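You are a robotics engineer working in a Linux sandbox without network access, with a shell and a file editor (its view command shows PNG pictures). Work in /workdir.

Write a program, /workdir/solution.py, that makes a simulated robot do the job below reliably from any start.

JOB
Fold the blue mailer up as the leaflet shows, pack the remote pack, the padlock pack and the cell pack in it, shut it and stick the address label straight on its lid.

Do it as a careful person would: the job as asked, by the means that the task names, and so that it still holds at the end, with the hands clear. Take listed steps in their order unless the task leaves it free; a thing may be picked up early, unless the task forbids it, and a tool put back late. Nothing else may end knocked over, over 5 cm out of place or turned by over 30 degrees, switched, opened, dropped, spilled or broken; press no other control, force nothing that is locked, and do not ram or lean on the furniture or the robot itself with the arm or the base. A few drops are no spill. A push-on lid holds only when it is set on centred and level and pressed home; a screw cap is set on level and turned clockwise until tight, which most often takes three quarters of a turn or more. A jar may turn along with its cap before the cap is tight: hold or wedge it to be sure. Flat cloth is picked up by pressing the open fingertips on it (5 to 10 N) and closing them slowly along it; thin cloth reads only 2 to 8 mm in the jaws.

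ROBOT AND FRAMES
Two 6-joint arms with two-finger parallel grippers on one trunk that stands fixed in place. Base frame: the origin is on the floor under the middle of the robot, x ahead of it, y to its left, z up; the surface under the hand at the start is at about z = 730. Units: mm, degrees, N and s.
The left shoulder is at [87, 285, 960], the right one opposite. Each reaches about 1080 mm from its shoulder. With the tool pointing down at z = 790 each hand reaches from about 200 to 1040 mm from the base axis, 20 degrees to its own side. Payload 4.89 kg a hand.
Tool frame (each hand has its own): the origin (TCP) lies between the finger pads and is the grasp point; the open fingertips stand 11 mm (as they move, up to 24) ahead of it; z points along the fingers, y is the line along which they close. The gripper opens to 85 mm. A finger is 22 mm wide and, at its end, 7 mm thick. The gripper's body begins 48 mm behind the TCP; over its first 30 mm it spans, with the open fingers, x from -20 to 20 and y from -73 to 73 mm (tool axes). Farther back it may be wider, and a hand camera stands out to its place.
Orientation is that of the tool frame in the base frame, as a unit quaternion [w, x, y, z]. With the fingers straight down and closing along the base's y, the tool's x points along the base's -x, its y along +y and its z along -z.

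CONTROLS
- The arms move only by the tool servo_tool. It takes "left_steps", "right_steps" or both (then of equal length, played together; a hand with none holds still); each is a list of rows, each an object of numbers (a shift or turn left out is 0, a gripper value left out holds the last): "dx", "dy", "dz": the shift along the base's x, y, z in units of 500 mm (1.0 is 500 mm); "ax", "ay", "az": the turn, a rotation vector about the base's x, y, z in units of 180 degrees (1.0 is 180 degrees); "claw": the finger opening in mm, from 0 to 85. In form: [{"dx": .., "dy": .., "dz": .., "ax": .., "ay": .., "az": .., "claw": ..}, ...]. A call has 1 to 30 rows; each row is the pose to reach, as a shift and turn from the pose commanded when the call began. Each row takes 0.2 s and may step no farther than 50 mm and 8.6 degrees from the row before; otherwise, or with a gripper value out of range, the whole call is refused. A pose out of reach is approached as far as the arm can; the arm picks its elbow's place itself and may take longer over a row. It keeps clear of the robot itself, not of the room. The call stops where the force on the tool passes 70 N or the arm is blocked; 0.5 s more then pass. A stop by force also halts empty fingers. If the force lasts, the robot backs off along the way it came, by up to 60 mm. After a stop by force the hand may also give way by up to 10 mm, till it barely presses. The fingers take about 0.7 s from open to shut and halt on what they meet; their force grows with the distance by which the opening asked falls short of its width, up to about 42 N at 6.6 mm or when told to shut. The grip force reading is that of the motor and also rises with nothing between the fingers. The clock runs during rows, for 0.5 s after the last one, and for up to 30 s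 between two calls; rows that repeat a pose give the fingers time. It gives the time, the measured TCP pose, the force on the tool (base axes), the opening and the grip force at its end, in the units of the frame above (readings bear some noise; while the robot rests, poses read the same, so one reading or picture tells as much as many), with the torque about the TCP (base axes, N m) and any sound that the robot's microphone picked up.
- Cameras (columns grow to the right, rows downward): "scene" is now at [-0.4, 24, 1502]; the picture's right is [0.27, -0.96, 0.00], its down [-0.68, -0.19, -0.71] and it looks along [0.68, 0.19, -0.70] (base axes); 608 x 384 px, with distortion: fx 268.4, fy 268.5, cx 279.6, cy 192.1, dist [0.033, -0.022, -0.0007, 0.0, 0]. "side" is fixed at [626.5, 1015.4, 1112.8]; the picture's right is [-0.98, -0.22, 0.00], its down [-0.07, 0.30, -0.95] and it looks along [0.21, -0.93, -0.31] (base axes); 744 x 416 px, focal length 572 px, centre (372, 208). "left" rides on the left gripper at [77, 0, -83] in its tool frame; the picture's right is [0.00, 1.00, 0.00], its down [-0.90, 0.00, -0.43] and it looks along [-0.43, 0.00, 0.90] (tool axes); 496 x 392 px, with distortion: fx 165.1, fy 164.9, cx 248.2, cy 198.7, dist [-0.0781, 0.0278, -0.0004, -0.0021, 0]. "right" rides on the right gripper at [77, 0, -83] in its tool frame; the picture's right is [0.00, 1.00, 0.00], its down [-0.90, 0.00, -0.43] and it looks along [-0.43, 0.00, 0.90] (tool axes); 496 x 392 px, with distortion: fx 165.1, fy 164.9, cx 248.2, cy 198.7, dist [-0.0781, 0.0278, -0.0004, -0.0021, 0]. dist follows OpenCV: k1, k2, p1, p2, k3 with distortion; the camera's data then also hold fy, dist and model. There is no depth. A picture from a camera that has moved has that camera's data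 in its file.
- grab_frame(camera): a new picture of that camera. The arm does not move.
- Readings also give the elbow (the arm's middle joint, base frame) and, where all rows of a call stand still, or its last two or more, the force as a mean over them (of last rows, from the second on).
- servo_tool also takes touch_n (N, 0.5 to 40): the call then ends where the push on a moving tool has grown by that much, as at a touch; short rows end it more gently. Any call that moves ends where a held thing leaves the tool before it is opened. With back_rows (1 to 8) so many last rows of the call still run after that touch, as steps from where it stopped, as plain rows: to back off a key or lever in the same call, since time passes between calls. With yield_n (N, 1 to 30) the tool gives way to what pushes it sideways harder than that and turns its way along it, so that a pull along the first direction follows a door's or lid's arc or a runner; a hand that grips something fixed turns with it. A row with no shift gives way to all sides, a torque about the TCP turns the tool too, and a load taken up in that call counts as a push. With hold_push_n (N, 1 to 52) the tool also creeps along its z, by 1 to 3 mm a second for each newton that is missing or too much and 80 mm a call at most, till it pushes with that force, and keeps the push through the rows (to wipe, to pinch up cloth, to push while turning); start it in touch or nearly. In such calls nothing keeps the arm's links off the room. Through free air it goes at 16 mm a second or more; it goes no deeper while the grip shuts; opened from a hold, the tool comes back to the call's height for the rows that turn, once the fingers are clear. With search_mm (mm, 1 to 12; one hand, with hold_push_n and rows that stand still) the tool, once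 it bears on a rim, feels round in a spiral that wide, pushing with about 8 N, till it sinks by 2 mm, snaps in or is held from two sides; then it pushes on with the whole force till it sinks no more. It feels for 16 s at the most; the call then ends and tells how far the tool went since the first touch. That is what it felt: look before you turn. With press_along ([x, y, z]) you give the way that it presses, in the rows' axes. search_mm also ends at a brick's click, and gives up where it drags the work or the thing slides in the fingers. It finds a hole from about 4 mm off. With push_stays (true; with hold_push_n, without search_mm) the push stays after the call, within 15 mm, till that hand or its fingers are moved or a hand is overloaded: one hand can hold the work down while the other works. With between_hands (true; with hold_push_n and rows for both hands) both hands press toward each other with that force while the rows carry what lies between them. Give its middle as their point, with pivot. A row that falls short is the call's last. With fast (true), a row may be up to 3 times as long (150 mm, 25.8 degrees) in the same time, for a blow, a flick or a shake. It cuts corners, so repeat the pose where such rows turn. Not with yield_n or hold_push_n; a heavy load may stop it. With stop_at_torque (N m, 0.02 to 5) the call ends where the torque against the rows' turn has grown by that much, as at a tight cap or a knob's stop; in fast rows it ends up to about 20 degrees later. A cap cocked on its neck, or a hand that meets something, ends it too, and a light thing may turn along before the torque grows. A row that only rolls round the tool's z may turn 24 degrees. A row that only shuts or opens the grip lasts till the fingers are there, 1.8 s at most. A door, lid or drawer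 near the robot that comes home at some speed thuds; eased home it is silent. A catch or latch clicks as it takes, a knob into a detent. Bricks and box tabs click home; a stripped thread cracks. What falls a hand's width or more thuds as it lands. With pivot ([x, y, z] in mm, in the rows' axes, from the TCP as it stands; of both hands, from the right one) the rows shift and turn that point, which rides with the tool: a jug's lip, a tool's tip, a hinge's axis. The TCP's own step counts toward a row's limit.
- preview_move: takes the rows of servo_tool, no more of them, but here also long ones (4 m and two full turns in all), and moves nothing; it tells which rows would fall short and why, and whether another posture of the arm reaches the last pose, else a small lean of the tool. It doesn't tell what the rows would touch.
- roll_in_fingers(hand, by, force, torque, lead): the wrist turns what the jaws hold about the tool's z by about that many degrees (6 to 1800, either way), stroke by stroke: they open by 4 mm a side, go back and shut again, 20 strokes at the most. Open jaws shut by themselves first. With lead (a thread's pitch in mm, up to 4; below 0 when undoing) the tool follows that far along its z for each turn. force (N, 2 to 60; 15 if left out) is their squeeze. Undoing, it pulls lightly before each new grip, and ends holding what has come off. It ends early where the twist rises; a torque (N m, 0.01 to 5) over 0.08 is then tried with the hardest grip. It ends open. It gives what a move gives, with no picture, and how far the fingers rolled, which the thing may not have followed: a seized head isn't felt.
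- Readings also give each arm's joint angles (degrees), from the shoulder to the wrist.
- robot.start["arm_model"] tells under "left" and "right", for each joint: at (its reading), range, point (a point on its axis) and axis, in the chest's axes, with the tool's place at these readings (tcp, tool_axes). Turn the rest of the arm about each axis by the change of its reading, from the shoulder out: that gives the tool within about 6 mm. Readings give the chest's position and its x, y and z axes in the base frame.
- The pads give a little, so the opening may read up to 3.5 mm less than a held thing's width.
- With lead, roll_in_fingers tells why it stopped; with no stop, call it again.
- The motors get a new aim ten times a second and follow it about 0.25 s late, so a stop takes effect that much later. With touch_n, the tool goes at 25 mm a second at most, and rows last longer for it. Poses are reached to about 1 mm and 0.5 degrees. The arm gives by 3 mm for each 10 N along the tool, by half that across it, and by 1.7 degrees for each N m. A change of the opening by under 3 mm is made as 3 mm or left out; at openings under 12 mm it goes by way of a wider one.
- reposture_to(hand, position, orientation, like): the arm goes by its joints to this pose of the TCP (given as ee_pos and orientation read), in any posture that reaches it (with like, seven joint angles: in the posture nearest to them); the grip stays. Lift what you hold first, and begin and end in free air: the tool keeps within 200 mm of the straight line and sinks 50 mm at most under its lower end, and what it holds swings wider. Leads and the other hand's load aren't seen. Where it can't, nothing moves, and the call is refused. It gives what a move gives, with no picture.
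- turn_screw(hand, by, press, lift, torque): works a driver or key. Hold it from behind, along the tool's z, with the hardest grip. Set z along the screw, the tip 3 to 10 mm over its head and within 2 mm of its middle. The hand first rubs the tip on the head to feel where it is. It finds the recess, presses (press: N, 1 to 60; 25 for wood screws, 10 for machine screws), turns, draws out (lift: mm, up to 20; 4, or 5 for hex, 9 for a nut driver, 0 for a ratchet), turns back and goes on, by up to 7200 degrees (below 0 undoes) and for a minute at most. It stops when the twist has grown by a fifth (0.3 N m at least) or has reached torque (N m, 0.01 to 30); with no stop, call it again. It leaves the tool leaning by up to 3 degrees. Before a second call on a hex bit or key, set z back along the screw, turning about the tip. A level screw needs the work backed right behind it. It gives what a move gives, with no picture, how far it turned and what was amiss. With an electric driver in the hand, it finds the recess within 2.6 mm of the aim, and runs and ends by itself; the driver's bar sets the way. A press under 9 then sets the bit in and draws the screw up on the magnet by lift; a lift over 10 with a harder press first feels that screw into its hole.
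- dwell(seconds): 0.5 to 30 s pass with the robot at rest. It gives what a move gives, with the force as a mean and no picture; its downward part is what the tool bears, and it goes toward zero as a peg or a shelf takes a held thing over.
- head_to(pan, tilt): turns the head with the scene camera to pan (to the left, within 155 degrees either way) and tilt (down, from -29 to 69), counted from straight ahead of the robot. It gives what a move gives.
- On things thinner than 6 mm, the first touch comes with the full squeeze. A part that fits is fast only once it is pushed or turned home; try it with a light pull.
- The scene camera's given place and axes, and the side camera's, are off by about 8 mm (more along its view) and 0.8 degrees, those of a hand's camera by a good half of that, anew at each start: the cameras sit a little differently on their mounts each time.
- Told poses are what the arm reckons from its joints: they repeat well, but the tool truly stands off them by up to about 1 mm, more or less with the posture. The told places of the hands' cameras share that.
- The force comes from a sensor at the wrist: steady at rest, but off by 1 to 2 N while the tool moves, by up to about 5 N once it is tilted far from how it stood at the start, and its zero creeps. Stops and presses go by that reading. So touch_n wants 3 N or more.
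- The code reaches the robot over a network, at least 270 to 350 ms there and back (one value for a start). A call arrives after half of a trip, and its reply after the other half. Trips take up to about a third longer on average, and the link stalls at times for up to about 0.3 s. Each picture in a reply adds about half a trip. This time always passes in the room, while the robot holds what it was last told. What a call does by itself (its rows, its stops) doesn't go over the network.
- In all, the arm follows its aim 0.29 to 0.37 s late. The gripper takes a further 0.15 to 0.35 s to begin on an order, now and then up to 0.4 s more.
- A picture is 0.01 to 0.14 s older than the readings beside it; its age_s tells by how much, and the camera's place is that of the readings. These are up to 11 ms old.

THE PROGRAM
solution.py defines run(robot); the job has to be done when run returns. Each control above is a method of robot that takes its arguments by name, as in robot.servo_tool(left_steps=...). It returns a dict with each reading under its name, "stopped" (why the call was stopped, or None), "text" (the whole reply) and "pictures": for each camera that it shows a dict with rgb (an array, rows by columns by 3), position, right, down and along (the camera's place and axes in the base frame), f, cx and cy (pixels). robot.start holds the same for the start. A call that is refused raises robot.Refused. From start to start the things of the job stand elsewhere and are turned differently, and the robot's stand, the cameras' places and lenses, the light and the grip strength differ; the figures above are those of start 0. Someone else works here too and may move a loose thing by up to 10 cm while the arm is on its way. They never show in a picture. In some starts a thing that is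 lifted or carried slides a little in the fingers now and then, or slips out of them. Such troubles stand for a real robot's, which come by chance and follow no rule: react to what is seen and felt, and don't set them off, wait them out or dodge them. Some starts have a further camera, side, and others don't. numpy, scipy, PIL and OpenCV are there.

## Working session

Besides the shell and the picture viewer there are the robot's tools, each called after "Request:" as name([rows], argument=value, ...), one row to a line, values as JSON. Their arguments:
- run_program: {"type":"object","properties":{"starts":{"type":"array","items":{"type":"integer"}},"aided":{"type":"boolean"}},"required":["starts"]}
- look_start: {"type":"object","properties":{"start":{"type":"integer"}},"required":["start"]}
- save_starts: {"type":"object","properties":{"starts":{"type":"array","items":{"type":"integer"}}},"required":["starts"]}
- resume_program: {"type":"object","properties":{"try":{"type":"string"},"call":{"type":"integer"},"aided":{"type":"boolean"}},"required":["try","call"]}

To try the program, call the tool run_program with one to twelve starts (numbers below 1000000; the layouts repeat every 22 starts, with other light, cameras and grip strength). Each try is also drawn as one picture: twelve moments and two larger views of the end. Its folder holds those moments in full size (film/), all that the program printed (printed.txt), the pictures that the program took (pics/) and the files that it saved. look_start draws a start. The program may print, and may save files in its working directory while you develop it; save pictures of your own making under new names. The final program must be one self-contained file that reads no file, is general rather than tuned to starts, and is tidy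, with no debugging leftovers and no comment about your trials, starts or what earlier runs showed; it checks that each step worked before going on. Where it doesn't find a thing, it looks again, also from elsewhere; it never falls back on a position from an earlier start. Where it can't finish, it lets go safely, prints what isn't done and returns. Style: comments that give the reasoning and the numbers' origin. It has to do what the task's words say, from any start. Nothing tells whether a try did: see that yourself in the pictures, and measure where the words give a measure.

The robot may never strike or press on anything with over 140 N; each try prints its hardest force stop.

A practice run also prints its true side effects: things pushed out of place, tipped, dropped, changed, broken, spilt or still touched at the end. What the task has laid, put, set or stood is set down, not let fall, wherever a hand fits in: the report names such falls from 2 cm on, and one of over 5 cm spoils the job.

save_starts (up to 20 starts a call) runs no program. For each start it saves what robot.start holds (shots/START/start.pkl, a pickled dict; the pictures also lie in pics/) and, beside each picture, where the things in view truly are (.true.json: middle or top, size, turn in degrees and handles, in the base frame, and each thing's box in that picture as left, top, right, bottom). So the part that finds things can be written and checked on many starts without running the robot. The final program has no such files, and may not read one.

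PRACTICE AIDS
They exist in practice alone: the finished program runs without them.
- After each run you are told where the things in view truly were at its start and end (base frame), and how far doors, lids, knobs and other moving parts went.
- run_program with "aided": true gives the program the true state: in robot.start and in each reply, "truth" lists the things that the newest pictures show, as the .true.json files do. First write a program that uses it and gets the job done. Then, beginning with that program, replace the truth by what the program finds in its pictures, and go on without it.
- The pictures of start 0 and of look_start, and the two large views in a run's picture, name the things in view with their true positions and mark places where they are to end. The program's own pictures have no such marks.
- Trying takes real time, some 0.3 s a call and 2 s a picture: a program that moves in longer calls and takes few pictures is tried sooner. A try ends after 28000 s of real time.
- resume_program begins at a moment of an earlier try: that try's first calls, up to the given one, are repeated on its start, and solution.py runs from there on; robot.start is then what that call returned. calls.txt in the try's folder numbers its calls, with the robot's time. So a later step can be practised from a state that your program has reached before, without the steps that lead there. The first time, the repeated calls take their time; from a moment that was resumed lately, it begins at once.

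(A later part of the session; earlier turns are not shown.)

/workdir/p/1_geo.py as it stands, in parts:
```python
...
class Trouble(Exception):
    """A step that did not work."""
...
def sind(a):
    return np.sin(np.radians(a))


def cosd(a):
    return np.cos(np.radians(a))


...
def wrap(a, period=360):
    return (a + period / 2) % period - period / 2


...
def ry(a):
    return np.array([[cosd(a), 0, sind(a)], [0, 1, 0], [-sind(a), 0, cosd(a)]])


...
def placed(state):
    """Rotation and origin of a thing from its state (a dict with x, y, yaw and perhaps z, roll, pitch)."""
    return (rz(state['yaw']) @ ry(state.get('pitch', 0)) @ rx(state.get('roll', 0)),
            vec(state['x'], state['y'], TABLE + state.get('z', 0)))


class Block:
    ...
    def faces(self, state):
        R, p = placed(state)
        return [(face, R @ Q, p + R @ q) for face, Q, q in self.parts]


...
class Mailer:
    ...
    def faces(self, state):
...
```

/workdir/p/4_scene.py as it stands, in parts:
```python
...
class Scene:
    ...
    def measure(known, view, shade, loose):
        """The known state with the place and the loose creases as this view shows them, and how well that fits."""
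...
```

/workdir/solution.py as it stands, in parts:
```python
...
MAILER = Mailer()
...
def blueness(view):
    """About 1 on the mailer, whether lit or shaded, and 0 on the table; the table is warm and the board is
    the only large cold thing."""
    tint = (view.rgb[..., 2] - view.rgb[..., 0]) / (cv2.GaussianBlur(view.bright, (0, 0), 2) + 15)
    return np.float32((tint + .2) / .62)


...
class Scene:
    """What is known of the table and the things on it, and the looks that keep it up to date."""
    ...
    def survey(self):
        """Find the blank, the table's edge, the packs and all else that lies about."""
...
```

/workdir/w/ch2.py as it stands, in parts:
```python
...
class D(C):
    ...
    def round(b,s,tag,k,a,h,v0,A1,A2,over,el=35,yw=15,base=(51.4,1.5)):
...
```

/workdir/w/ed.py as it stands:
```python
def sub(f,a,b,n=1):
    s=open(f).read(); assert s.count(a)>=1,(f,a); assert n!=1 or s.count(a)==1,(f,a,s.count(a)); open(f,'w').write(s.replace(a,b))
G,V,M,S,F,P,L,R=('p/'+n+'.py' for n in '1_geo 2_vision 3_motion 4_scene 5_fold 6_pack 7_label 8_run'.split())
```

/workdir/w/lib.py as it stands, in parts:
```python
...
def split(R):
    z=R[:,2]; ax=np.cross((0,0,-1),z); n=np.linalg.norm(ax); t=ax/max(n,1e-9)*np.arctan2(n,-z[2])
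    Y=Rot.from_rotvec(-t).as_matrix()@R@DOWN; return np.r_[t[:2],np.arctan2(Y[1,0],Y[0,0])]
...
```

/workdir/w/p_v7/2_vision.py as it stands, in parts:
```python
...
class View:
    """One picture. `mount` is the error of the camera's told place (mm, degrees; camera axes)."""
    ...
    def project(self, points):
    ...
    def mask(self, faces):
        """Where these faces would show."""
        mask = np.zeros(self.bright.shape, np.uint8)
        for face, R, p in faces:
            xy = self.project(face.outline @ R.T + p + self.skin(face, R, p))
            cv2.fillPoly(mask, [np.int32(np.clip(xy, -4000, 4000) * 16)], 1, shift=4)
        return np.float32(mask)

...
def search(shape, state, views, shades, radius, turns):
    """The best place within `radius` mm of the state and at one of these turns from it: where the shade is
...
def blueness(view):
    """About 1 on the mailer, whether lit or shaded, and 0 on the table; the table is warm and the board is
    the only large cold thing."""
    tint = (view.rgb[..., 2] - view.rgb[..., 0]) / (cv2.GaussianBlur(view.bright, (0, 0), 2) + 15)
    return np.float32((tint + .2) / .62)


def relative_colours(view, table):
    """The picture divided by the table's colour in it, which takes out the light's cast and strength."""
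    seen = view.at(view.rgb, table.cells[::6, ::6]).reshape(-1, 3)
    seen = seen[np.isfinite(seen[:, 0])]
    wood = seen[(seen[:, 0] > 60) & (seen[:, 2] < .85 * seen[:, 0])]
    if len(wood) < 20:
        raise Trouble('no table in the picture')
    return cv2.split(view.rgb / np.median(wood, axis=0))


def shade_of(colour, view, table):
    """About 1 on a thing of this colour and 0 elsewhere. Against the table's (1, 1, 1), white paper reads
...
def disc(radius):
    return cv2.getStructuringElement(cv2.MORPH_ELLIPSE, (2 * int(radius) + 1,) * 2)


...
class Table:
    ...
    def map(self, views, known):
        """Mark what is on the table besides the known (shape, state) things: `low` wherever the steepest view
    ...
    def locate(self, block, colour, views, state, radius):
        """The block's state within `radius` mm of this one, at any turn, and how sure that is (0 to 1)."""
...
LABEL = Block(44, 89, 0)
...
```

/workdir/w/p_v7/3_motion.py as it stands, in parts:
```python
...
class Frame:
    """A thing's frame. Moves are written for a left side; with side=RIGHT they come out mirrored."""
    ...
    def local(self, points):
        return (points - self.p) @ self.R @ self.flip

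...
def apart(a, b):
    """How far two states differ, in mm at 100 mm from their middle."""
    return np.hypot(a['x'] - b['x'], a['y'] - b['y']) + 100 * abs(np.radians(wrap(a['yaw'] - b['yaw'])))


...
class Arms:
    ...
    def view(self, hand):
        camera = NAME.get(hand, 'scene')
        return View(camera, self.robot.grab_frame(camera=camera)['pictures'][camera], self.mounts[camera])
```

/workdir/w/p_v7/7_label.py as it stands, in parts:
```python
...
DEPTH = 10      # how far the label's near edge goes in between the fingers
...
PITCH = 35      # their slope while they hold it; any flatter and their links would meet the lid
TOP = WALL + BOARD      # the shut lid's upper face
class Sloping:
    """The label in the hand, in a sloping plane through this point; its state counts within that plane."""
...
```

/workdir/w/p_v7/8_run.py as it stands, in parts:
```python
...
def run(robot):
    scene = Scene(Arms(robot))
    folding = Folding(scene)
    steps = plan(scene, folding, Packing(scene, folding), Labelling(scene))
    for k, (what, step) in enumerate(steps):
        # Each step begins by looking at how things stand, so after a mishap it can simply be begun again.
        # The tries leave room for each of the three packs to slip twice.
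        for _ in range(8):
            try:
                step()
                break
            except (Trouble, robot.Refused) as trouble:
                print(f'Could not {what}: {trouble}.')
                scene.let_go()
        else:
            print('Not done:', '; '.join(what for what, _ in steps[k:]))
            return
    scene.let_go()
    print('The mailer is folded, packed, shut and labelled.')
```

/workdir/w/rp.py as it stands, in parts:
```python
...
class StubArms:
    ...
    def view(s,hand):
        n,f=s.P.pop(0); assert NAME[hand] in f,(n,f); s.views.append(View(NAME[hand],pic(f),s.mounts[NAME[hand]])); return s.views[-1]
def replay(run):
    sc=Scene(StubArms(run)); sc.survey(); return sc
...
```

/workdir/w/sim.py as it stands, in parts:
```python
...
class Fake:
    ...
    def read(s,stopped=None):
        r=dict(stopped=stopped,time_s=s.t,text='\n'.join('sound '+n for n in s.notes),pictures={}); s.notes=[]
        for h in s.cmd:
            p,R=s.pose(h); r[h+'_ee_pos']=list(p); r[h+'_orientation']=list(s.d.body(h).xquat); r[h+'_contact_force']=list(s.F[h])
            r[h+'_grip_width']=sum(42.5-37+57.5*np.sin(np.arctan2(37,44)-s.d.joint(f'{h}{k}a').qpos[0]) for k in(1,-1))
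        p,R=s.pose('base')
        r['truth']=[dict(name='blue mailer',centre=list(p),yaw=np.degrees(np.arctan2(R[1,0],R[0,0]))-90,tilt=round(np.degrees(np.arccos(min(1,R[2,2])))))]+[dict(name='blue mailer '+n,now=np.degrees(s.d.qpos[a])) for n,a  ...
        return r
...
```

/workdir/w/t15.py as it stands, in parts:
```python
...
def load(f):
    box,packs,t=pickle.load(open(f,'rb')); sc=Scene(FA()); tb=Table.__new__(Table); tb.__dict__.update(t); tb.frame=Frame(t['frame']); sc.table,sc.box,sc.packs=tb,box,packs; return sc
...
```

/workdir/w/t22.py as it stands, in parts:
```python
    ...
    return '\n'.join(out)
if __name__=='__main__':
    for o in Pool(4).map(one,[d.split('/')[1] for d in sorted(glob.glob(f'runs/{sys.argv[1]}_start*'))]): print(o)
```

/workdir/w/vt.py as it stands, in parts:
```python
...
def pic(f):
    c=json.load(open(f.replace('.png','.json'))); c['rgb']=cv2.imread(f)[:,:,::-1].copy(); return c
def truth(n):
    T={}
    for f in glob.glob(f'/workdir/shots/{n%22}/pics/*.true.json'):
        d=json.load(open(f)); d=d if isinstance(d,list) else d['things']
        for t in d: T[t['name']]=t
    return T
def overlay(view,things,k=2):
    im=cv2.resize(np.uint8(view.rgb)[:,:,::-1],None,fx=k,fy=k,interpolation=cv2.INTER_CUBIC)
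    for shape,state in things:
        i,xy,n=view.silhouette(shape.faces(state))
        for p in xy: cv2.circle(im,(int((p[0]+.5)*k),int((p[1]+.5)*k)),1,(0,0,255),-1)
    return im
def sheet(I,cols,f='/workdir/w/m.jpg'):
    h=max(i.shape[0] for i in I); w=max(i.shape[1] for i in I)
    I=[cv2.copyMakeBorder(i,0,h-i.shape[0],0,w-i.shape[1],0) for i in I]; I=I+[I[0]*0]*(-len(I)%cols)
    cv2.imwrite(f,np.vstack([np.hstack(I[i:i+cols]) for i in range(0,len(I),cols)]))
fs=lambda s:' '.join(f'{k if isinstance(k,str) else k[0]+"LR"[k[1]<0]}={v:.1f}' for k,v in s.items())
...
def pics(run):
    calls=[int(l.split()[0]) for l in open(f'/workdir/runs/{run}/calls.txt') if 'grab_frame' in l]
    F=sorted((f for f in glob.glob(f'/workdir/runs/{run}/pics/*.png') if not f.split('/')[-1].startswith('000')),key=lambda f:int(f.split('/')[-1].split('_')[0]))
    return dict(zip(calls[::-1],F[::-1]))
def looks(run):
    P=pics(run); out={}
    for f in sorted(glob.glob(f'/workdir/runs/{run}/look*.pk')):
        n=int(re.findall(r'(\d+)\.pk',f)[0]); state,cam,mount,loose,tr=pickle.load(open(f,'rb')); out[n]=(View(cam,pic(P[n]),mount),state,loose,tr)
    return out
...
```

```bash
cd /workdir; cp solution.py w/final_v8.py; cp -r p w/p_v8
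sed -i "s/n,f=s.P.pop(0); assert NAME\[hand\] in f,(n,f); s.views.append(View(NAME\[hand\],pic(f),s.mounts\[NAME\[hand\]\])); return s.views\[-1\]/c=NAME.get(hand,'scene')\n        if c=='scene' and c not in s.P[0][1]: return View(c,s.robot.start['pictures'][c],s.mounts[c])\n        n,f=s.P.pop(0); assert c in f,(n,f); s.views.append(View(c,pic(f),s.mounts[c])); return s.views[-1]/" w/rp.py
cat > w/t41.py <<'E'
exec(open('/workdir/w/rp.py').read())
sc=Scene(StubArms('084_start176'))
f0=fit
def fit(*a,**k):
    r=f0(*a,**k); print(fs(r[0]),round(r[1],2)); return r
try: sc.survey()
except Trouble as e: print(e)
print(sc.arms.mounts)
V=sc.arms.views; print([v.camera for v in V])
I=[overlay(v,[(MAILER,sc.box)],1) for v in V]
B=[cv2.cvtColor(np.uint8(np.clip(blueness(v),0,1)*255),cv2.COLOR_GRAY2BGR) for v in V]
sheet([i[:300] for i in I[:3]+B[:3]+I[-3:]+B[-3:]],3)
for v in V: print(v.camera, f0(MAILER,sc.box,[v],[blueness(v)],{},reaches=(2,))[1])
E
python3 w/t41.py
```

```text
x=744.0 y=212.3 yaw=27.8 0.36
x=742.6 y=211.8 yaw=27.8 0.54
the pictures of the blank disagree
{'left': array([-1.  , -0.49,  4.02, -0.07, -0.04,  0.09]), 'right': array([-0.33, -3.73, -3.2 , -0.08,  0.01, -0.38]), 'scene': array([0., 0., 0., 0., 0., 0.])}
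['left', 'left', 'left', 'left', 'right', 'right', 'right']
left 0.21875
left 0.2009132420091324
left 0.18410041841004185
left 0.292817679558011
right 0.8763440860215054
right 0.8873873873873874
right 0.957345971563981
```

View /workdir/w/m.jpg

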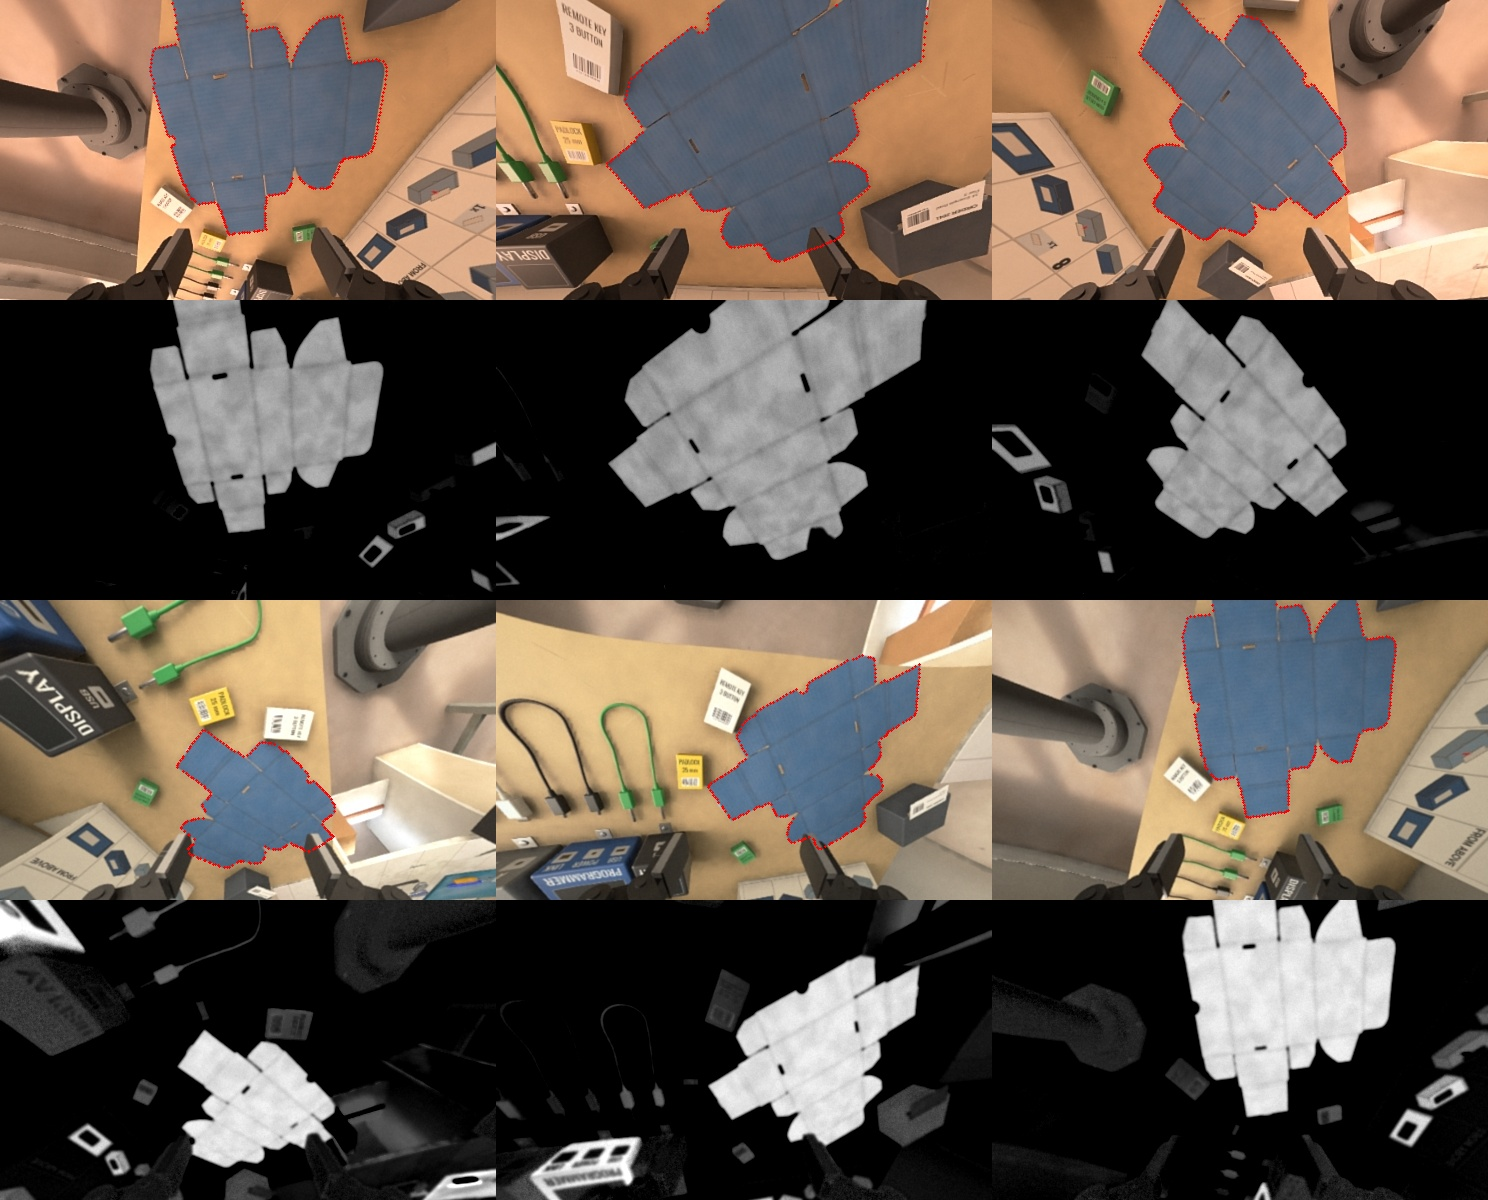

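```bash
cd /workdir; cat p/7_label.py
```

```text
# ---------------------------------------------------------------- labelling

DEPTH = 10      # how far the label's near edge goes in between the fingers
CORNER = 36     # how far left of its middle they hold it: it peels only from an end, and a finger is 22 mm wide
PITCH = 35      # their slope while they hold it; any flatter and their links would meet the lid
TOP = WALL + BOARD      # the shut lid's upper face


class Sloping:
    """The label in the hand, in a sloping plane through this point; its state counts within that plane."""

    def __init__(self, R, p):
        self.R, self.p = R, p

    def faces(self, state):
        return [(face, self.R @ R, self.p + self.R @ (p - (0, 0, TABLE))) for face, R, p in LABEL.faces(state)]


class Labelling:
    """The leaflet's step 8: the label goes in the middle of the lid, its long side across."""

    def __init__(self, scene):
        self.scene, self.arms = scene, scene.arms
        self.begun = False

    @staticmethod
    def grip(frame, u, z, opening=0):
        return frame.tip((u, CORNER, z), ry(PITCH - 90) @ ACROSS, opening)

    def find(self):
        """The label's state on its feeder, from a search of the table and a close look."""
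        scene = self.scene
        for place in ((780, 450, 260), (720, 540, 280), (800, 330, 300)):
            view = scene.view_from(LEFT, ROOM.tip(place, ry(-15) @ DOWN, 85))
            state, sure = scene.table.find(LABEL, 'white', [view], FEEDER)
            for _ in range(3 * (sure > .4)):
                view = scene.view_from(LEFT, Frame(state).tip((-30, 0, 64), ry(-20) @ DOWN, 85))
                before, (state, sure) = state, scene.table.locate(LABEL, 'white', [view], state, 100)
                if sure < .5:
                    break
                if apart(state, before) < 20:
                    return state
        raise Trouble('the address label was not found')

    def take(self):
        """Pinch a corner of the edge that overhangs the feeder, and peel the label off upward."""
        arms, frame, u = self.arms, Frame(self.find()), DEPTH - LABEL.size[0] / 2
        arms.move(LEFT, [self.grip(frame, *p, 30) for p in ((-70, 54), (-55, 16), (-40, 4))])
        arms.move(LEFT, self.grip(frame, u, .5, 30), step=10, wait=3)
        unloaded = arms.force(LEFT)[2]
        arms.move(LEFT, self.grip(frame, u, .5), wait=5)
        arms.move(LEFT, self.grip(frame, u, 9), step=4, wait=3, loaded=True)
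        if arms.force(LEFT)[2] < unloaded - 5:      # half of the feeder's weight is about 11 N
            arms.move(LEFT, self.grip(frame, u, .5), step=3, wait=1)
            raise Trouble('the label clings to its feeder')
        arms.move(LEFT, self.grip(frame, u, 54), step=6, loaded=True)

    def hold_over(self, frame, u, z):
        """Hold the label over the lid and measure with the right camera how it sits in the fingers. Returns the
        function that gives the hand's poses, corrected for that."""
        scene, slope = self.scene, frame.R @ ry(PITCH)

        def middle(u, z):
            return frame.p + frame.R @ (u, 0, z) + slope[:, 0] * (LABEL.size[0] / 2 - DEPTH)
        self.arms.move(LEFT, [self.grip(frame, u, z + 30), self.grip(frame, u, z)], step=20, wait=1, loaded=True)
        shape = Sloping(slope, middle(u, z))
        for place in ((55, -10, TOP + 90), (40, 15, TOP + 80)):
            view = scene.view_from(RIGHT, scene.frame(RIGHT).tip(place, rx(-20) @ ACROSS, 85))
            shade = shade_of('white', view, scene.table)
            shade = cv2.morphologyEx(shade, cv2.MORPH_CLOSE, disc(7))       # fills in the print
            seat, share = max((fit(shape, dict(x=0, y=y, yaw=yaw), [view], [shade], dict(x=10, y=15, yaw=15),
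                                   reaches=(12, 8, 5, 3, 2, 2), dim=0) for y in (0, -12, 12) for yaw in (0, -15, 15)),
                              key=lambda t: t[1])
            if share > .45:
                break
        else:
            raise Trouble('the label does not show in the left hand')
        undo = slope @ rz(-seat['yaw']) @ slope.T

        def corrected(u, z, opening=0):
            p, R, _ = self.grip(frame, u, z, opening)
            return middle(u, z) + undo @ (p - middle(u, z) - slope @ (seat['x'], seat['y'], 0)), undo @ R, opening
        return corrected

    def on_lid(self):
        """How the label lies on the lid (u, v, turn), or None if it isn't there."""
        scene = self.scene
        view = scene.look(RIGHT, station=in_front)
        frame = scene.frame()
        state, sure = scene.table.locate(LABEL, 'white', [view], {**frame.state(0, 0), 'z': TOP}, 40)
        return (*frame.local(placed(state)[1])[:2], wrap(state['yaw'] - scene.box['yaw'], 180)) if sure > .5 else None

    def transfer(self, push):
        """Set the label's far edge on the lid, pin it there with the right hand, and draw the left hand off it;
        it clings to the open fingers. They shut again at once, in case it has come along."""
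        # Held by a corner, the label droops and lands 3 mm to the left and most of a degree clockwise of its aim.
        arms, frame, free = self.arms, Frame(self.scene.frame().state(0, -3, .7)), LABEL.size[0] - DEPTH
        arms.move(RIGHT, standby(self.scene.frame(RIGHT)))
        # The fingers' ends when the far edge touches; the lid's middle is 2 mm behind the bottom's.
        u, z = 2 + LABEL.size[0] / 2 - free * cosd(PITCH), TOP + free * sind(PITCH)
        grip = self.hold_over(frame, u, z + 15)

        def pin(v, z):      # in line with the left fingers, so that their pull doesn't turn the label
            return frame.tip((18, CORNER + v, TOP + z), rx(25) @ ry(10) @ rz(90) @ DOWN, 0, (-11, 0, 0))
        arms.move(RIGHT, pin(-90, 70))
        arms.move(LEFT, grip(u, z + 15), wait=1, loaded=True)
        arms.move(LEFT, grip(u, z), step=5, wait=1, loaded=True)
        # Going lower swings the label down about its far edge, and leaves room for the lower finger to open.
        u, z = u - 3, TOP + 12
        arms.move(LEFT, grip(u, z), step=3, wait=1)
        arms.move(RIGHT, [pin(0, 25), pin(0, 6)], wait=2)
        arms.move(RIGHT, pin(0, 6), wait=5, hold_push_n=push, push_stays=True)
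        arms.move(LEFT, grip(u, z, 13), wait=4)
        arms.move(LEFT, [grip(u - back, z, 13) for back in (8, 16, 40)], step=4)
        arms.move(LEFT, grip(u - 40, z), wait=3)
        arms.move(LEFT, [grip(u - 46, z + 50), (*standby(frame)[:2], 0)])
        arms.lift_off(RIGHT, pin(0, 40))

    def lay(self):
        self.arms.move(LEFT, REST[LEFT])
        if self.begun and self.on_lid():
            return
        self.take()
        self.begun = True
        self.scene.look(RIGHT, station=in_front)
        for push in (8, 12, 12):    # the label clings with about as much as a 4 N pin holds
            self.transfer(push)
            if self.on_lid():
                return
        raise Trouble('the label does not lie on the lid')

    def press(self):
        """Dab the label down in its middle and toward its corners, with a press that the lid bears."""
        arms, lying = self.arms, self.on_lid()
        if not lying:
            raise Trouble('the label does not lie on the lid')
        frame = Frame(self.scene.frame().state(*lying))
        for u, v in ((0, 0), (10, -32), (-10, -32), (-10, 32), (10, 32)):
            def dab(z):
                return frame.tip((u, v, TOP + z), ry(-5) @ rx(10) @ DOWN, 0)
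            arms.move(RIGHT, dab(20), wait=3)
            arms.move(RIGHT, dab(5), step=8)
            arms.move(RIGHT, dab(5), wait=6, hold_push_n=7)
            arms.lift_off(RIGHT, dab(20))
        u, v, turn = self.on_lid() or lying
        print(f'The label lies {np.hypot(u - 2, v):.0f} mm from the middle of the lid, turned by {turn:.0f} degrees.')
```

```bash
cd /workdir; cat > w/t42.py <<'E'
exec(open('/workdir/w/vt.py').read())
from multiprocessing import Pool
cv2.setNumThreads(1)
def st(t,k=90): return dict(x=t['centre'][0],y=t['centre'][1],yaw=wrap(t['yaw']+k,180))
def tint(v): return (v.rgb[...,2]-v.rgb[...,0])/(cv2.GaussianBlur(v.bright,(0,0),2)+15)
def one(run):
    n=int(run.split('start')[1]); s=st(truth(n)['blue mailer']); out={}
    F=sorted(pics(run).items())
    for cam,fl in (('left',[f for _,f in F[:3]]),('right',[f for _,f in F[4:7]]),('scene',[f'/workdir/runs/{run}/pics/000_scene.png'])):
        A=[]
        for f in fl:
            v=View(cam,pic(f),np.zeros(6)); m=v.mask(MAILER.faces(s)); i=cv2.erode(m,disc(3))>0; o=(cv2.dilate(m,disc(14))>0)&~(cv2.dilate(m,disc(5))>0)
            t=tint(v); c=np.median(v.rgb[i],0); w=np.median(v.rgb[o],0); A.append([np.median(t[i]),np.median(t[o]),*c,*w])
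        out[cam]=np.array(A)
    return run,out
D=[d.split('/')[-1] for d in sorted(sum((glob.glob(f'/workdir/runs/{r}_start*') for r in('047','054','060','064','070','075','083','084')),[]))]
with Pool(2) as p: R=p.map(one,D)
pickle.dump(R,open('/workdir/w/cast.pk','wb'))
for cam in('left','right','scene'):
    A=np.array([o[cam].mean(0) for r,o in R]); print(cam,'tint in',np.percentile(A[:,0],[0,2,5,25,50,75,95,100]),'out',np.percentile(A[:,1],[0,5,50,95,100]),'spread in start',np.percentile([np.ptp(o[cam][:,0]) for r,o in R],[50,95,100]))
    print('   b/r',np.percentile(A[:,4]/A[:,2],[0,5,50,95,100]),'g/r',np.percentile(A[:,3]/A[:,2],[0,5,50,95,100]),'wood b/r',np.percentile(A[:,7]/A[:,5],[0,5,50,95,100]))
    for k in list(np.argsort(A[:,0])[:4])+list(np.argsort(A[:,0])[-2:]): print('   ',R[k][0],A[k])
E
time python3 w/t42.py
```

```text
left tint in [0.18 0.31 0.32 0.36 0.39 0.41 0.45 0.47] out [-0.51 -0.41 -0.34 -0.27 -0.25] spread in start [0.   0.01 0.01]
   b/r [1.27 1.54 1.75 1.96 2.04] g/r [1.11 1.26 1.35 1.44 1.5 ] wood b/r [0.46 0.57 0.64 0.72 0.76]
    084_start176 [  0.18  -0.51  91.67 101.33 116.33 199.   137.67  91.33]
    084_start182 [  0.28  -0.44 105.33 131.33 152.67 234.   184.67 125.  ]
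    070_start172 [  0.31  -0.42  74.33  93.33 114.67 167.67 130.67  92.  ]
    075_start161 [  0.31  -0.4   98.   121.67 149.   217.33 173.33 124.67]
    084_start175 [  0.47  -0.25  90.67 136.33 184.67 208.67 196.67 153.67]
    070_start149 [  0.47  -0.26  92.67 132.   188.67 212.33 190.67 153.33]
right tint in [0.26 0.31 0.33 0.36 0.39 0.41 0.44 0.47] out [-0.47 -0.41 -0.35 -0.27 -0.21] spread in start [0.   0.01 0.01]
   b/r [1.39 1.55 1.73 1.94 2.04] g/r [1.21 1.26 1.34 1.43 1.49] wood b/r [0.5  0.56 0.63 0.71 0.75]
    075_start162 [  0.26  -0.47 104.33 126.33 145.33 227.67 175.   114.33]
    060_start134 [  0.3   -0.43  85.67 105.67 129.33 192.   149.   103.  ]
    084_start174 [  0.31  -0.42 103.33 128.67 156.   231.   183.   129.  ]
    060_start124 [  0.32  -0.42  86.   110.   132.67 196.   159.33 108.  ]
    060_start133 [  0.46  -0.26  90.33 131.   180.   202.33 184.   152.  ]
    054_start119 [  0.47  -0.25  79.33 118.33 161.67 184.   171.67 134.67]
scene tint in [0.31 0.31 0.33 0.36 0.38 0.41 0.44 0.5 ] out [-0.42 -0.4  -0.35 -0.28 -0.2 ] spread in start [0. 0. 0.]
   b/r [1.49 1.58 1.73 1.94 2.19] g/r [1.24 1.27 1.34 1.44 1.55] wood b/r [0.54 0.56 0.63 0.7  0.79]
    075_start162 [  0.31  -0.42  95.   120.   142.   202.   161.   109.  ]
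    064_start140 [  0.31  -0.42  98.   122.   149.   176.   140.    96.  ]
    054_start121 [  0.32  -0.41  74.    94.   116.   153.   123.    84.  ]
    075_start161 [  0.32  -0.4   95.   120.   144.   178.   145.   102.  ]
    064_start138 [  0.46  -0.27  70.   102.   142.   154.   138.   109.  ]
    054_start117 [  0.5  -0.2  74.  115.  162.  159.  154.  126. ]
real	0m11.277s
user	0m20.318s
sys	0m0.639s
```

```bash
cd /workdir; cat > w/t43.py <<'E'
exec(open('/workdir/w/vt.py').read())
run=sys.argv[1]; F=sorted(pics(run).items())[-8:]
I=[]
for n,f in F:
    im=cv2.imread(f); print(n,f.split('/')[-1]); im=cv2.resize(im[20:300,60:440],None,fx=1.05,fy=1.05); cv2.putText(im,f.split('/')[-1],(5,20),0,.6,(0,255,255),2); I.append(im)
sheet(I,4)
E
python3 w/t43.py 084_start177; tail -60 runs/084_start177/calls.txt | tr '\n' ';'
```

```text
397 449_left.png
400 452_left.png
402 454_left.png
409 462_right.png
413 466_right.png
426 480_right.png
428 482_right.png
450 504_right.png
397 776.5 s grab_frame;398 779.3 s servo_tool;399 781.1 s servo_tool;400 781.5 s grab_frame;401 783.7 s servo_tool;402 784.0 s grab_frame;403 788.4 s servo_tool;404 790.6 s servo_tool;405 793.6 s servo_tool;406 795.8 s servo_tool;407 798.4 s servo_tool;408 800.5 s servo_tool;409 800.9 s grab_frame;410 804.1 s servo_tool;411 809.0 s servo_tool;412 813.5 s servo_tool;413 813.8 s grab_frame;414 817.0 s servo_tool;415 818.4 s servo_tool;416 820.1 s servo_tool;417 821.9 s servo_tool;418 824.1 s servo_tool;419 826.3 s servo_tool;420 828.7 s servo_tool;421 831.7 s servo_tool;422 833.9 s servo_tool;423 838.4 s servo_tool;424 840.0 s servo_tool;425 843.4 s servo_tool;426 843.7 s grab_frame;427 845.3 s servo_tool;428 845.7 s grab_frame;429 848.1 s servo_tool;430 849.5 s servo_tool;431 851.8 s servo_tool;432 853.4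 s servo_tool;433 855.2 s servo_tool;434 856.6 s servo_tool;435 859.0 s servo_tool;436 860.5 s servo_tool;437 862.3 s servo_tool;438 863.7 s servo_tool;439 866.1 s servo_tool;440 867.7 s servo_tool;441 869.7 s servo_tool;442 871.0 s servo_tool;443 873.4 s servo_tool;444 875.0 s servo_tool;445 876.7 s servo_tool;446 878.1 s servo_tool;447 880.5 s servo_tool;448 882.1 s servo_tool;449 883.6 s servo_tool;450 884.0 s grab_frame;451 886.4 s servo_tool;452 889.0 s servo_tool;453 890.6 s servo_tool;454 892.6 s servo_tool;455 895.6 s servo_tool;456 901.0 s servo_tool;
```

View /workdir/w/m.jpg

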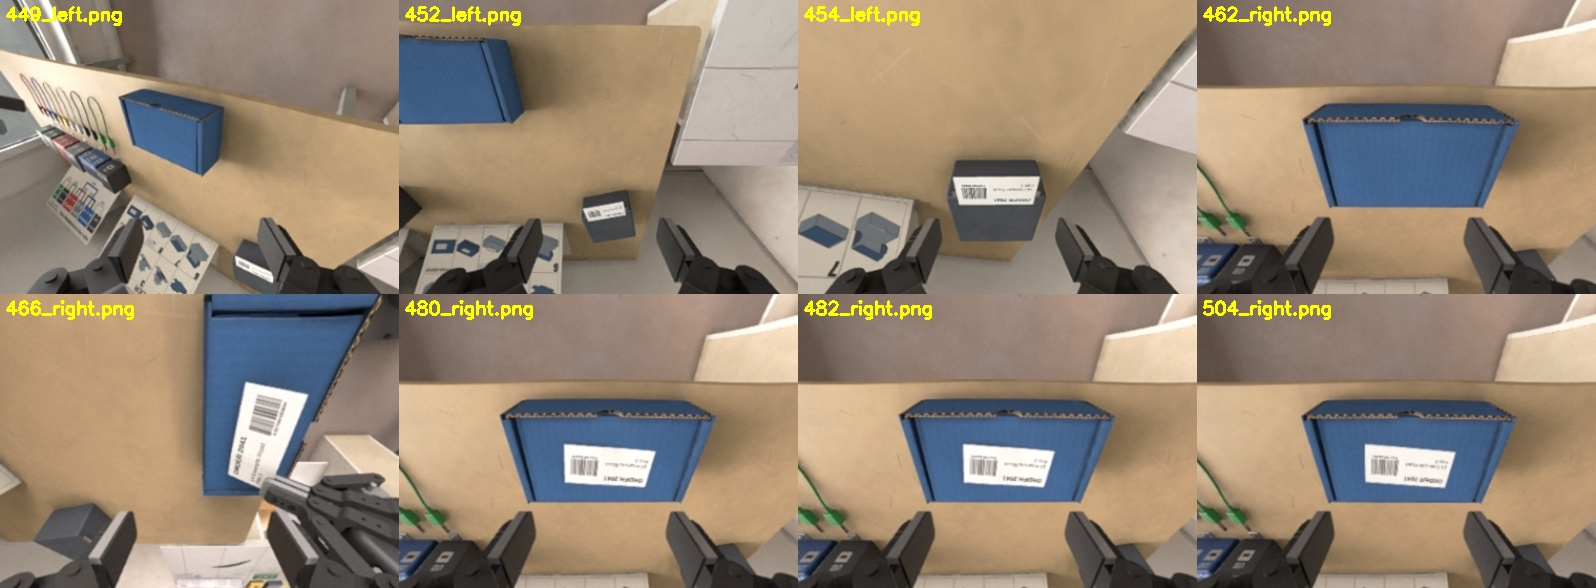

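```bash
cd /workdir; cat > w/t44.py <<'E'
exec(open('/workdir/w/vt.py').read())
from multiprocessing import Pool
cv2.setNumThreads(1)
C=dict(pickle.load(open('/workdir/w/cast.pk','rb')))
def tint(v): return (v.rgb[...,2]-v.rgb[...,0])/(cv2.GaussianBlur(v.bright,(0,0),2)+15)
def one(run):
    out=[]
    for f in sorted(glob.glob(f'/workdir/runs/{run}/pics/*.png')):
        cam=f.split('_')[-1][:-4]
        if cam=='side': continue
        v=View(cam,pic(f),np.zeros(6)); t=cv2.GaussianBlur(tint(v),(0,0),1); ref=C[run][cam][:,0].mean(); lit=t[v.bright>45]
        e=[]
        for d in(.3,.4):
            cold=lit[lit>np.median(lit)+d]; e+=[np.median(cold)-ref if cold.size>300 else np.nan]
        e+=[np.percentile(lit,99)-ref,np.percentile(lit,97)-ref]
        out.append((f[14:],cam,e))
    return out
D=['084_start176','084_start182','075_start162','084_start175','084_start194','083_start198','083_start202','084_start177','070_start172','060_start134','075_start161','083_start199']
with Pool(2) as p: R=sum(p.map(one,D),[])
A=np.array([r[2] for r in R]); print(len(A),np.isnan(A).sum(0)); print(np.nanpercentile(A,[0,1,5,25,50,75,95,99,100],axis=0))
for k in np.argsort(np.nan_to_num(A[:,2]))[:10]: print(R[k][0],A[k])
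E
time python3 w/t44.py; grep -n "mounts\|\.mount\|View(\|\.camera" p/*.py
```

```text
758 [0 2 0 0]
[[-0.34 -0.15 -0.38 -0.42]
 [-0.15 -0.08 -0.33 -0.39]
 [-0.02 -0.01  0.01 -0.19]
 [-0.01 -0.    0.02  0.  ]
 [ 0.    0.    0.03  0.01]
 [ 0.01  0.01  0.06  0.03]
 [ 0.05  0.06  0.1   0.07]
 [ 0.08  0.08  0.12  0.09]
 [ 0.1   0.1   0.17  0.11]]
083_start202/pics/511_left.png [-0.22   nan -0.38 -0.42]
084_start182/pics/486_left.png [-0.11 -0.09 -0.38 -0.42]
084_start194/pics/505_left.png [-0.15 -0.07 -0.35 -0.38]
083_start202/pics/434_right.png [-0.05  0.03 -0.34 -0.41]
083_start199/pics/450_left.png [-0.18 -0.07 -0.34 -0.37]
084_start175/pics/376_right.png [-0.09 -0.01 -0.33 -0.39]
060_start134/pics/435_left.png [-0.15 -0.05 -0.33 -0.37]
083_start198/pics/449_left.png [-0.19 -0.1  -0.33 -0.38]
084_start177/pics/454_left.png [-0.15 -0.06 -0.33 -0.36]
083_start199/pics/373_right.png [-0.09 -0.01 -0.32 -0.4 ]
p/2_vision.py:21:        self.camera, self.mount = camera, mount
p/2_vision.py:33:        return p + R @ self.mount[:3], R @ Rotation.from_rotvec(np.radians(self.mount[3:])).as_matrix()
p/2_vision.py:100:def fit(shape, state, views, shades, spread, mounts=(), reaches=(8, 5, 3, 2, 2), dim=.62):
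p/2_vision.py:104:    that are free, with how far each may be off. mounts: camera mount errors to refine along with it.
p/2_vision.py:108:    sigma = np.r_[[spread[k] for k in keys], MOUNT_SPREAD * len(mounts), .5]
p/2_vision.py:109:    prior = np.r_[[start.get(k, 0) for k in keys], np.zeros(6 * len(mounts) + 1)]
p/2_vision.py:110:    x = np.r_[prior[:len(keys)], np.ravel(mounts), 0]
p/2_vision.py:113:        for i, mount in enumerate(mounts):
p/3_motion.py:104:        self.mounts = {'left': np.zeros(6), 'right': np.zeros(6), 'scene': np.zeros(6)}
p/3_motion.py:187:        return View(camera, self.robot.grab_frame(camera=camera)['pictures'][camera], self.mounts[camera])
p/4_scene.py:50:        self.box, share = fit(MAILER, self.box, views, shades, free, [arms.mounts['left'], arms.mounts['right']],
p/4_scene.py:56:        fit(MAILER, self.box, [head], [blueness(head)], {}, [head.mount])
p/4_scene.py:65:        views = [View(camera, pictures[camera], arms.mounts[camera]) for camera in ('scene', 'left')]
real	0m8.702s
user	0m15.184s
sys	0m0.477s
```

```bash
cd /workdir; python3 - <<'E'
exec(open('w/ed.py').read())
sub(V,"""    return np.float32((tint + .2) / .62)
""","""    # The board's tint is about 0.39. A camera's warm cast lowers all tints alike, and the board shows by how much.
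    lit = cv2.GaussianBlur(tint, (0, 0), 1)[view.bright > 45]
    cold = lit[lit > np.median(lit) + .4]
    cast = np.clip(.37 - np.median(cold), 0, .3) if cold.size > 300 else 0
    return np.float32((tint + cast + .2) / .62)
""")
E
python3 w/t41.py; ls -d runs/046*; cat > w/t45.py <<'E'
exec(open('/workdir/w/vt.py').read())
from multiprocessing import Pool
import copy
cv2.setNumThreads(1)
def old(view):
    tint = (view.rgb[..., 2] - view.rgb[..., 0]) / (cv2.GaussianBlur(view.bright, (0, 0), 2) + 15)
    return np.float32((tint + .2) / .62)
def warm(v,k):
    w=copy.copy(v); w.rgb=np.float32(np.clip(v.rgb*(k**.5,1,k**-.5),0,255)); w.bright=w.rgb.max(2); return w
def one(run):
    out=[]
    for n,(v,state,loose,tr) in list(looks(run).items())[::2]:
        ref,s0=Scene.measure(state,v,old(v),loose); row=[s0]
        for w,f in ((v,blueness),(warm(v,1.4),old),(warm(v,1.4),blueness),(warm(v,1.65),blueness)):
            s,sh=Scene.measure(state,w,f(w),loose); row+=[sh,apart(s,ref),max([abs(s[k]-ref[k]) for k in loose]+[0])]
        out.append(row)
    return out
D=[d.split('/')[-1] for d in sorted(glob.glob('/workdir/runs/046_start*'))][:6]
with Pool(2) as p: A=np.array(sum(p.map(one,D),[]))
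print(len(A),'share | orig,new | warm,old | warm,new | warmer,new'); print(np.percentile(A,[0,5,50,95,100],axis=0))
E
time python3 w/t45.py
```

```text
x=741.7 y=212.1 yaw=28.0 0.54
x=741.9 y=211.6 yaw=28.0 0.9
runs/046_start25
runs/046_start26
runs/046_start27
runs/046_start30
runs/046_start35
runs/046_start36
runs/046_start40
runs/046_start41
runs/046_start42
runs/046_start43
runs/046_start46
runs/046_start56
99 share | orig,new | warm,old | warm,new | warmer,new
[[ 0.65  0.69  0.    0.    0.    0.11  0.    0.61  0.01  0.    0.5   0.08  0.  ]
 [ 0.72  0.73  0.    0.    0.    0.48  0.    0.68  0.1   0.    0.65  0.17  0.  ]
 [ 0.82  0.82  0.    0.    0.08  2.01  0.    0.8   0.4   0.    0.78  0.57  0.  ]
 [ 0.93  0.93  0.13  0.08  0.58  6.89 68.44  0.93  1.08  0.66  0.9   1.28  1.32]
 [ 0.95  0.96  0.6   0.83  0.84  9.95 91.09  0.95  1.91  9.1   0.94  2.09  8.87]]Traceback (most recent call last):
  File "/workdir/w/t41.py", line 6, in <module>
    try: sc.survey()
         ~~~~~~~~~^^
  File "<string>", line 54, in survey
  File "<string>", line 78, in views_of_packs
  File "<string>", line 32, in view_from
  File "<string>", line 11, in view
AssertionError: (23, '/workdir/runs/084_start176/pics/029_left.png')

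real	0m23.141s
user	0m43.520s
sys	0m0.806s
```

```bash
cd /workdir; python3 - <<'E'
exec(open('w/ed.py').read())
sub(V,"""    seen = seen[np.isfinite(seen[:, 0])]
    wood = seen[(seen[:, 0] > 60) & (seen[:, 2] < .85 * seen[:, 0])]
    if len(wood) < 20:
        raise Trouble('no table in the picture')
""","""    seen = seen[seen[:, 0] > 60]
    if len(seen) < 20:
        raise Trouble('no table in the picture')
    # Wood has about 0.64 times as much blue as red; under a cold cast it is still the warmest thing of any size.
    cold = seen[:, 2] / seen[:, 0]
    wood = seen[cold < max(.85, 1.2 * np.percentile(cold, 5))]
""")
E
cat > w/t46.py <<'E'
exec(open('/workdir/w/rp.py').read())
from multiprocessing import Pool
cv2.setNumThreads(1)
pic0=pic
def one(a):
    global pic
    run,k=a
    def pic(f):
        c=pic0(f); c['rgb']=np.clip(c['rgb']*np.array([k**.5,1,k**-.5]),0,255); return c
    try: sc=replay(run)
    except Exception as e: return run,k,repr(e)[:80]
    T=truth(int(run.split('start')[1])); e=[np.hypot(s['x']-T[n]['centre'][0],s['y']-T[n]['centre'][1]) for n,s in sc.packs.items() if n in T]
    return run,k,np.round(e,1),round(sc.table.edge),sc.table.yaw,int(sc.table.tall.sum()),int(sc.table.low.sum())
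D=['084_start173','084_start174','084_start175','084_start178','084_start180','084_start183']
with Pool(2) as p:
    for r in p.map(one,[(d,k) for d in D for k in(1,1.4,1/1.4)]): print(r)
E
time python3 w/t46.py
```

```text
('084_start173', 1, array([1.8, 0.7, 1.6]), 599, np.float64(0.0), 30597, 33729)
('084_start173', 1.4, array([2.2, 1. , 1.8]), 599, np.float64(0.0), 30145, 33241)
('084_start173', 0.7142857142857143, array([2.2, 1.3, 1.4]), 602, np.float64(0.0), 31040, 34201)
('084_start174', 1, array([0.7, 1. , 1. ]), 649, np.float64(0.0), 33229, 37091)
('084_start174', 1.4, array([0.9, 1.1, 1. ]), 650, np.float64(0.0), 30798, 35200)
('084_start174', 0.7142857142857143, array([0.7, 1. , 1.1]), 650, np.float64(0.0), 34980, 38366)
('084_start175', 1, array([1.6, 2.5, 0.9]), 649, np.float64(0.0), 28262, 31746)
('084_start175', 1.4, array([1.1, 2.3, 0.8]), 649, np.float64(0.0), 27086, 30690)
('084_start175', 0.7142857142857143, array([1.6, 2.2, 0.8]), 652, np.float64(-0.5), 27362, 31411)
('084_start178', 1, array([1.5, 0.9, 1.4]), 599, np.float64(0.0), 25473, 28638)
('084_start178', 1.4, array([1.4, 0.9, 1.4]), 599, np.float64(0.0), 25335, 28406)
('084_start178', 0.7142857142857143, array([1.7, 0.8, 1.5]), 604, np.float64(-0.5), 25602, 28812)
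('084_start180', 1, array([1.5, 0.5, 2.5]), 651, np.float64(-0.5), 29522, 32581)
('084_start180', 1.4, array([1.6, 0.6, 2.6]), 651, np.float64(-0.5), 28586, 31510)
('084_start180', 0.7142857142857143, array([1.8, 0.6, 2.5]), 650, np.float64(0.0), 30258, 33458)
('084_start183', 1, array([0.2, 1.2, 2. ]), 599, np.float64(0.0), 33049, 35784)
('084_start183', 1.4, array([0.3, 1.2, 2.1]), 598, np.float64(0.0), 31715, 34776)
('084_start183', 0.7142857142857143, array([0.1, 1.4, 1.8]), 601, np.float64(0.0), 33659, 36513)
real	0m22.299s
user	0m40.460s
sys	0m1.194s
```

```bash
cd /workdir; cat > w/t47.py <<'E'
exec(open('/workdir/w/rp.py').read())
from multiprocessing import Pool
cv2.setNumThreads(1)
def one(run):
    txt=open(f'/workdir/runs/{run}/printed.txt').read()
    if 'labelled' not in txt: return None
    turn=float(re.findall(r'by (-?\d+) deg',txt)[0])
    sc=replay(run); F=[f for _,f in sorted(pics(run).items())]; M=sc.arms.mounts
    k=max(i for i,f in enumerate(F) if 'left' in f.split('/')[-1]); V=[View('right',pic(f),M['right']) for f in F[k+1:]]
    p=V[0].told[0]
    shut={**dict.fromkeys(['front','back','lid','tuck'],90),**{(c,s):90 for c in('outer','top','inner','wing') for s in(1,-1)}}
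    shut.update({k:90 for k in CREASES})
    found,_=search(MAILER,{**shut,'x':700,'y':215,'yaw':0},[V[0]],[blueness(V[0])],60,range(-6,7,3))
    box,sh=Scene.measure(found,V[0],blueness(V[0]),())
    frame=Frame(Frame(box).state(0,-3,.7)); free=LABEL.size[0]-DEPTH
    u,z=2+LABEL.size[0]/2-free*cosd(PITCH),TOP+free*sind(PITCH)+15; slope=frame.R@ry(PITCH)
    shape=Sloping(slope,frame.p+frame.R@(u,0,z)+slope[:,0]*(LABEL.size[0]/2-DEPTH)); view=V[1]
    shade=cv2.morphologyEx(shade_of('white',view,sc.table),cv2.MORPH_CLOSE,disc(7))
    seat,share=max((fit(shape,dict(x=0,y=y,yaw=yaw),[view],[shade],dict(x=10,y=15,yaw=15),reaches=(12,8,5,3,2,2),dim=0) for y in(0,-12,12) for yaw in(0,-15,15)),key=lambda t:t[1])
    b2,_=Scene.measure(box,V[2],blueness(V[2]),())
    st,_=sc.table.locate(LABEL,'white',[V[2]],{**Frame(b2).state(0,0),'z':TOP},40); lu,lv,_=Frame(b2).local(placed(st)[1])
    im=overlay(view,[(shape,seat)],3); c=view.project(shape.p); im=cv2.getRectSubPix(im,(400,460),tuple(map(float,(c+.5)*3))); cv2.putText(im,run[-3:]+f' {turn}',(5,25),0,.8,(0,255,255),2)
    return run,len(V),round(sh,2),fs(seat),round(share,2),'box moved',np.round([b2[k]-box[k] for k in('x','y','yaw')],1),'label',np.round([lu-2,lv,wrap(st['yaw']-b2['yaw'],180)],1),turn,im
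CREASES=[f.crease for f in MAILER.panels if getattr(f,'crease',None)] if hasattr(MAILER,'panels') else []
if __name__=='__main__':
    D=[d.split('/')[-1] for d in sorted(sum((glob.glob(f'/workdir/runs/{r}_start*') for r in sys.argv[1:]),[]))]
    with Pool(2) as p: R=[r for r in p.map(one,D) if r]
    for r in R: print(*r[:-1])
    R.sort(key=lambda r:r[-2]); sheet([r[-1] for r in R[:4]+R[-4:]],4)
E
sed -n 60,174p p/1_geo.py | grep -n "class \|def \|MAILER\|SHUT\|crease" 
```

```text
2:def ry(a):
6:def rz(a):
10:def pointing(z, x):
18:def rectangle(u0, u1, v0, v1):
22:def rim(corners, pitch=6):
34:class Face:
37:    def __init__(self, corners, thick=0.0, pitch=6):
46:def placed(state):
52:class Block:
55:    def __init__(self, length, width, height):
64:    def faces(self, state):
71:BOARD = 3.0          # thickness; creases lie in the middle of it
72:HALF_U = 51.4        # front and back creases
73:HALF_V = 93.4        # side creases
74:EAR_V = 89.8         # ear creases
75:WING_V = 81.8        # wing creases
76:WALL = 62.4          # height of the walls above their creases
78:LID = 99.0           # from the lid's crease to the tuck's
81:class Mailer:
82:    """The blank as a tree of panels. A state holds each crease's angle under the panel's name."""
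84:    def __init__(self):
94:            def side(name, parent, at, corners, s=s):
104:    def add(self, name, parent, at, hinge, corners):
107:    def faces(self, state):
```

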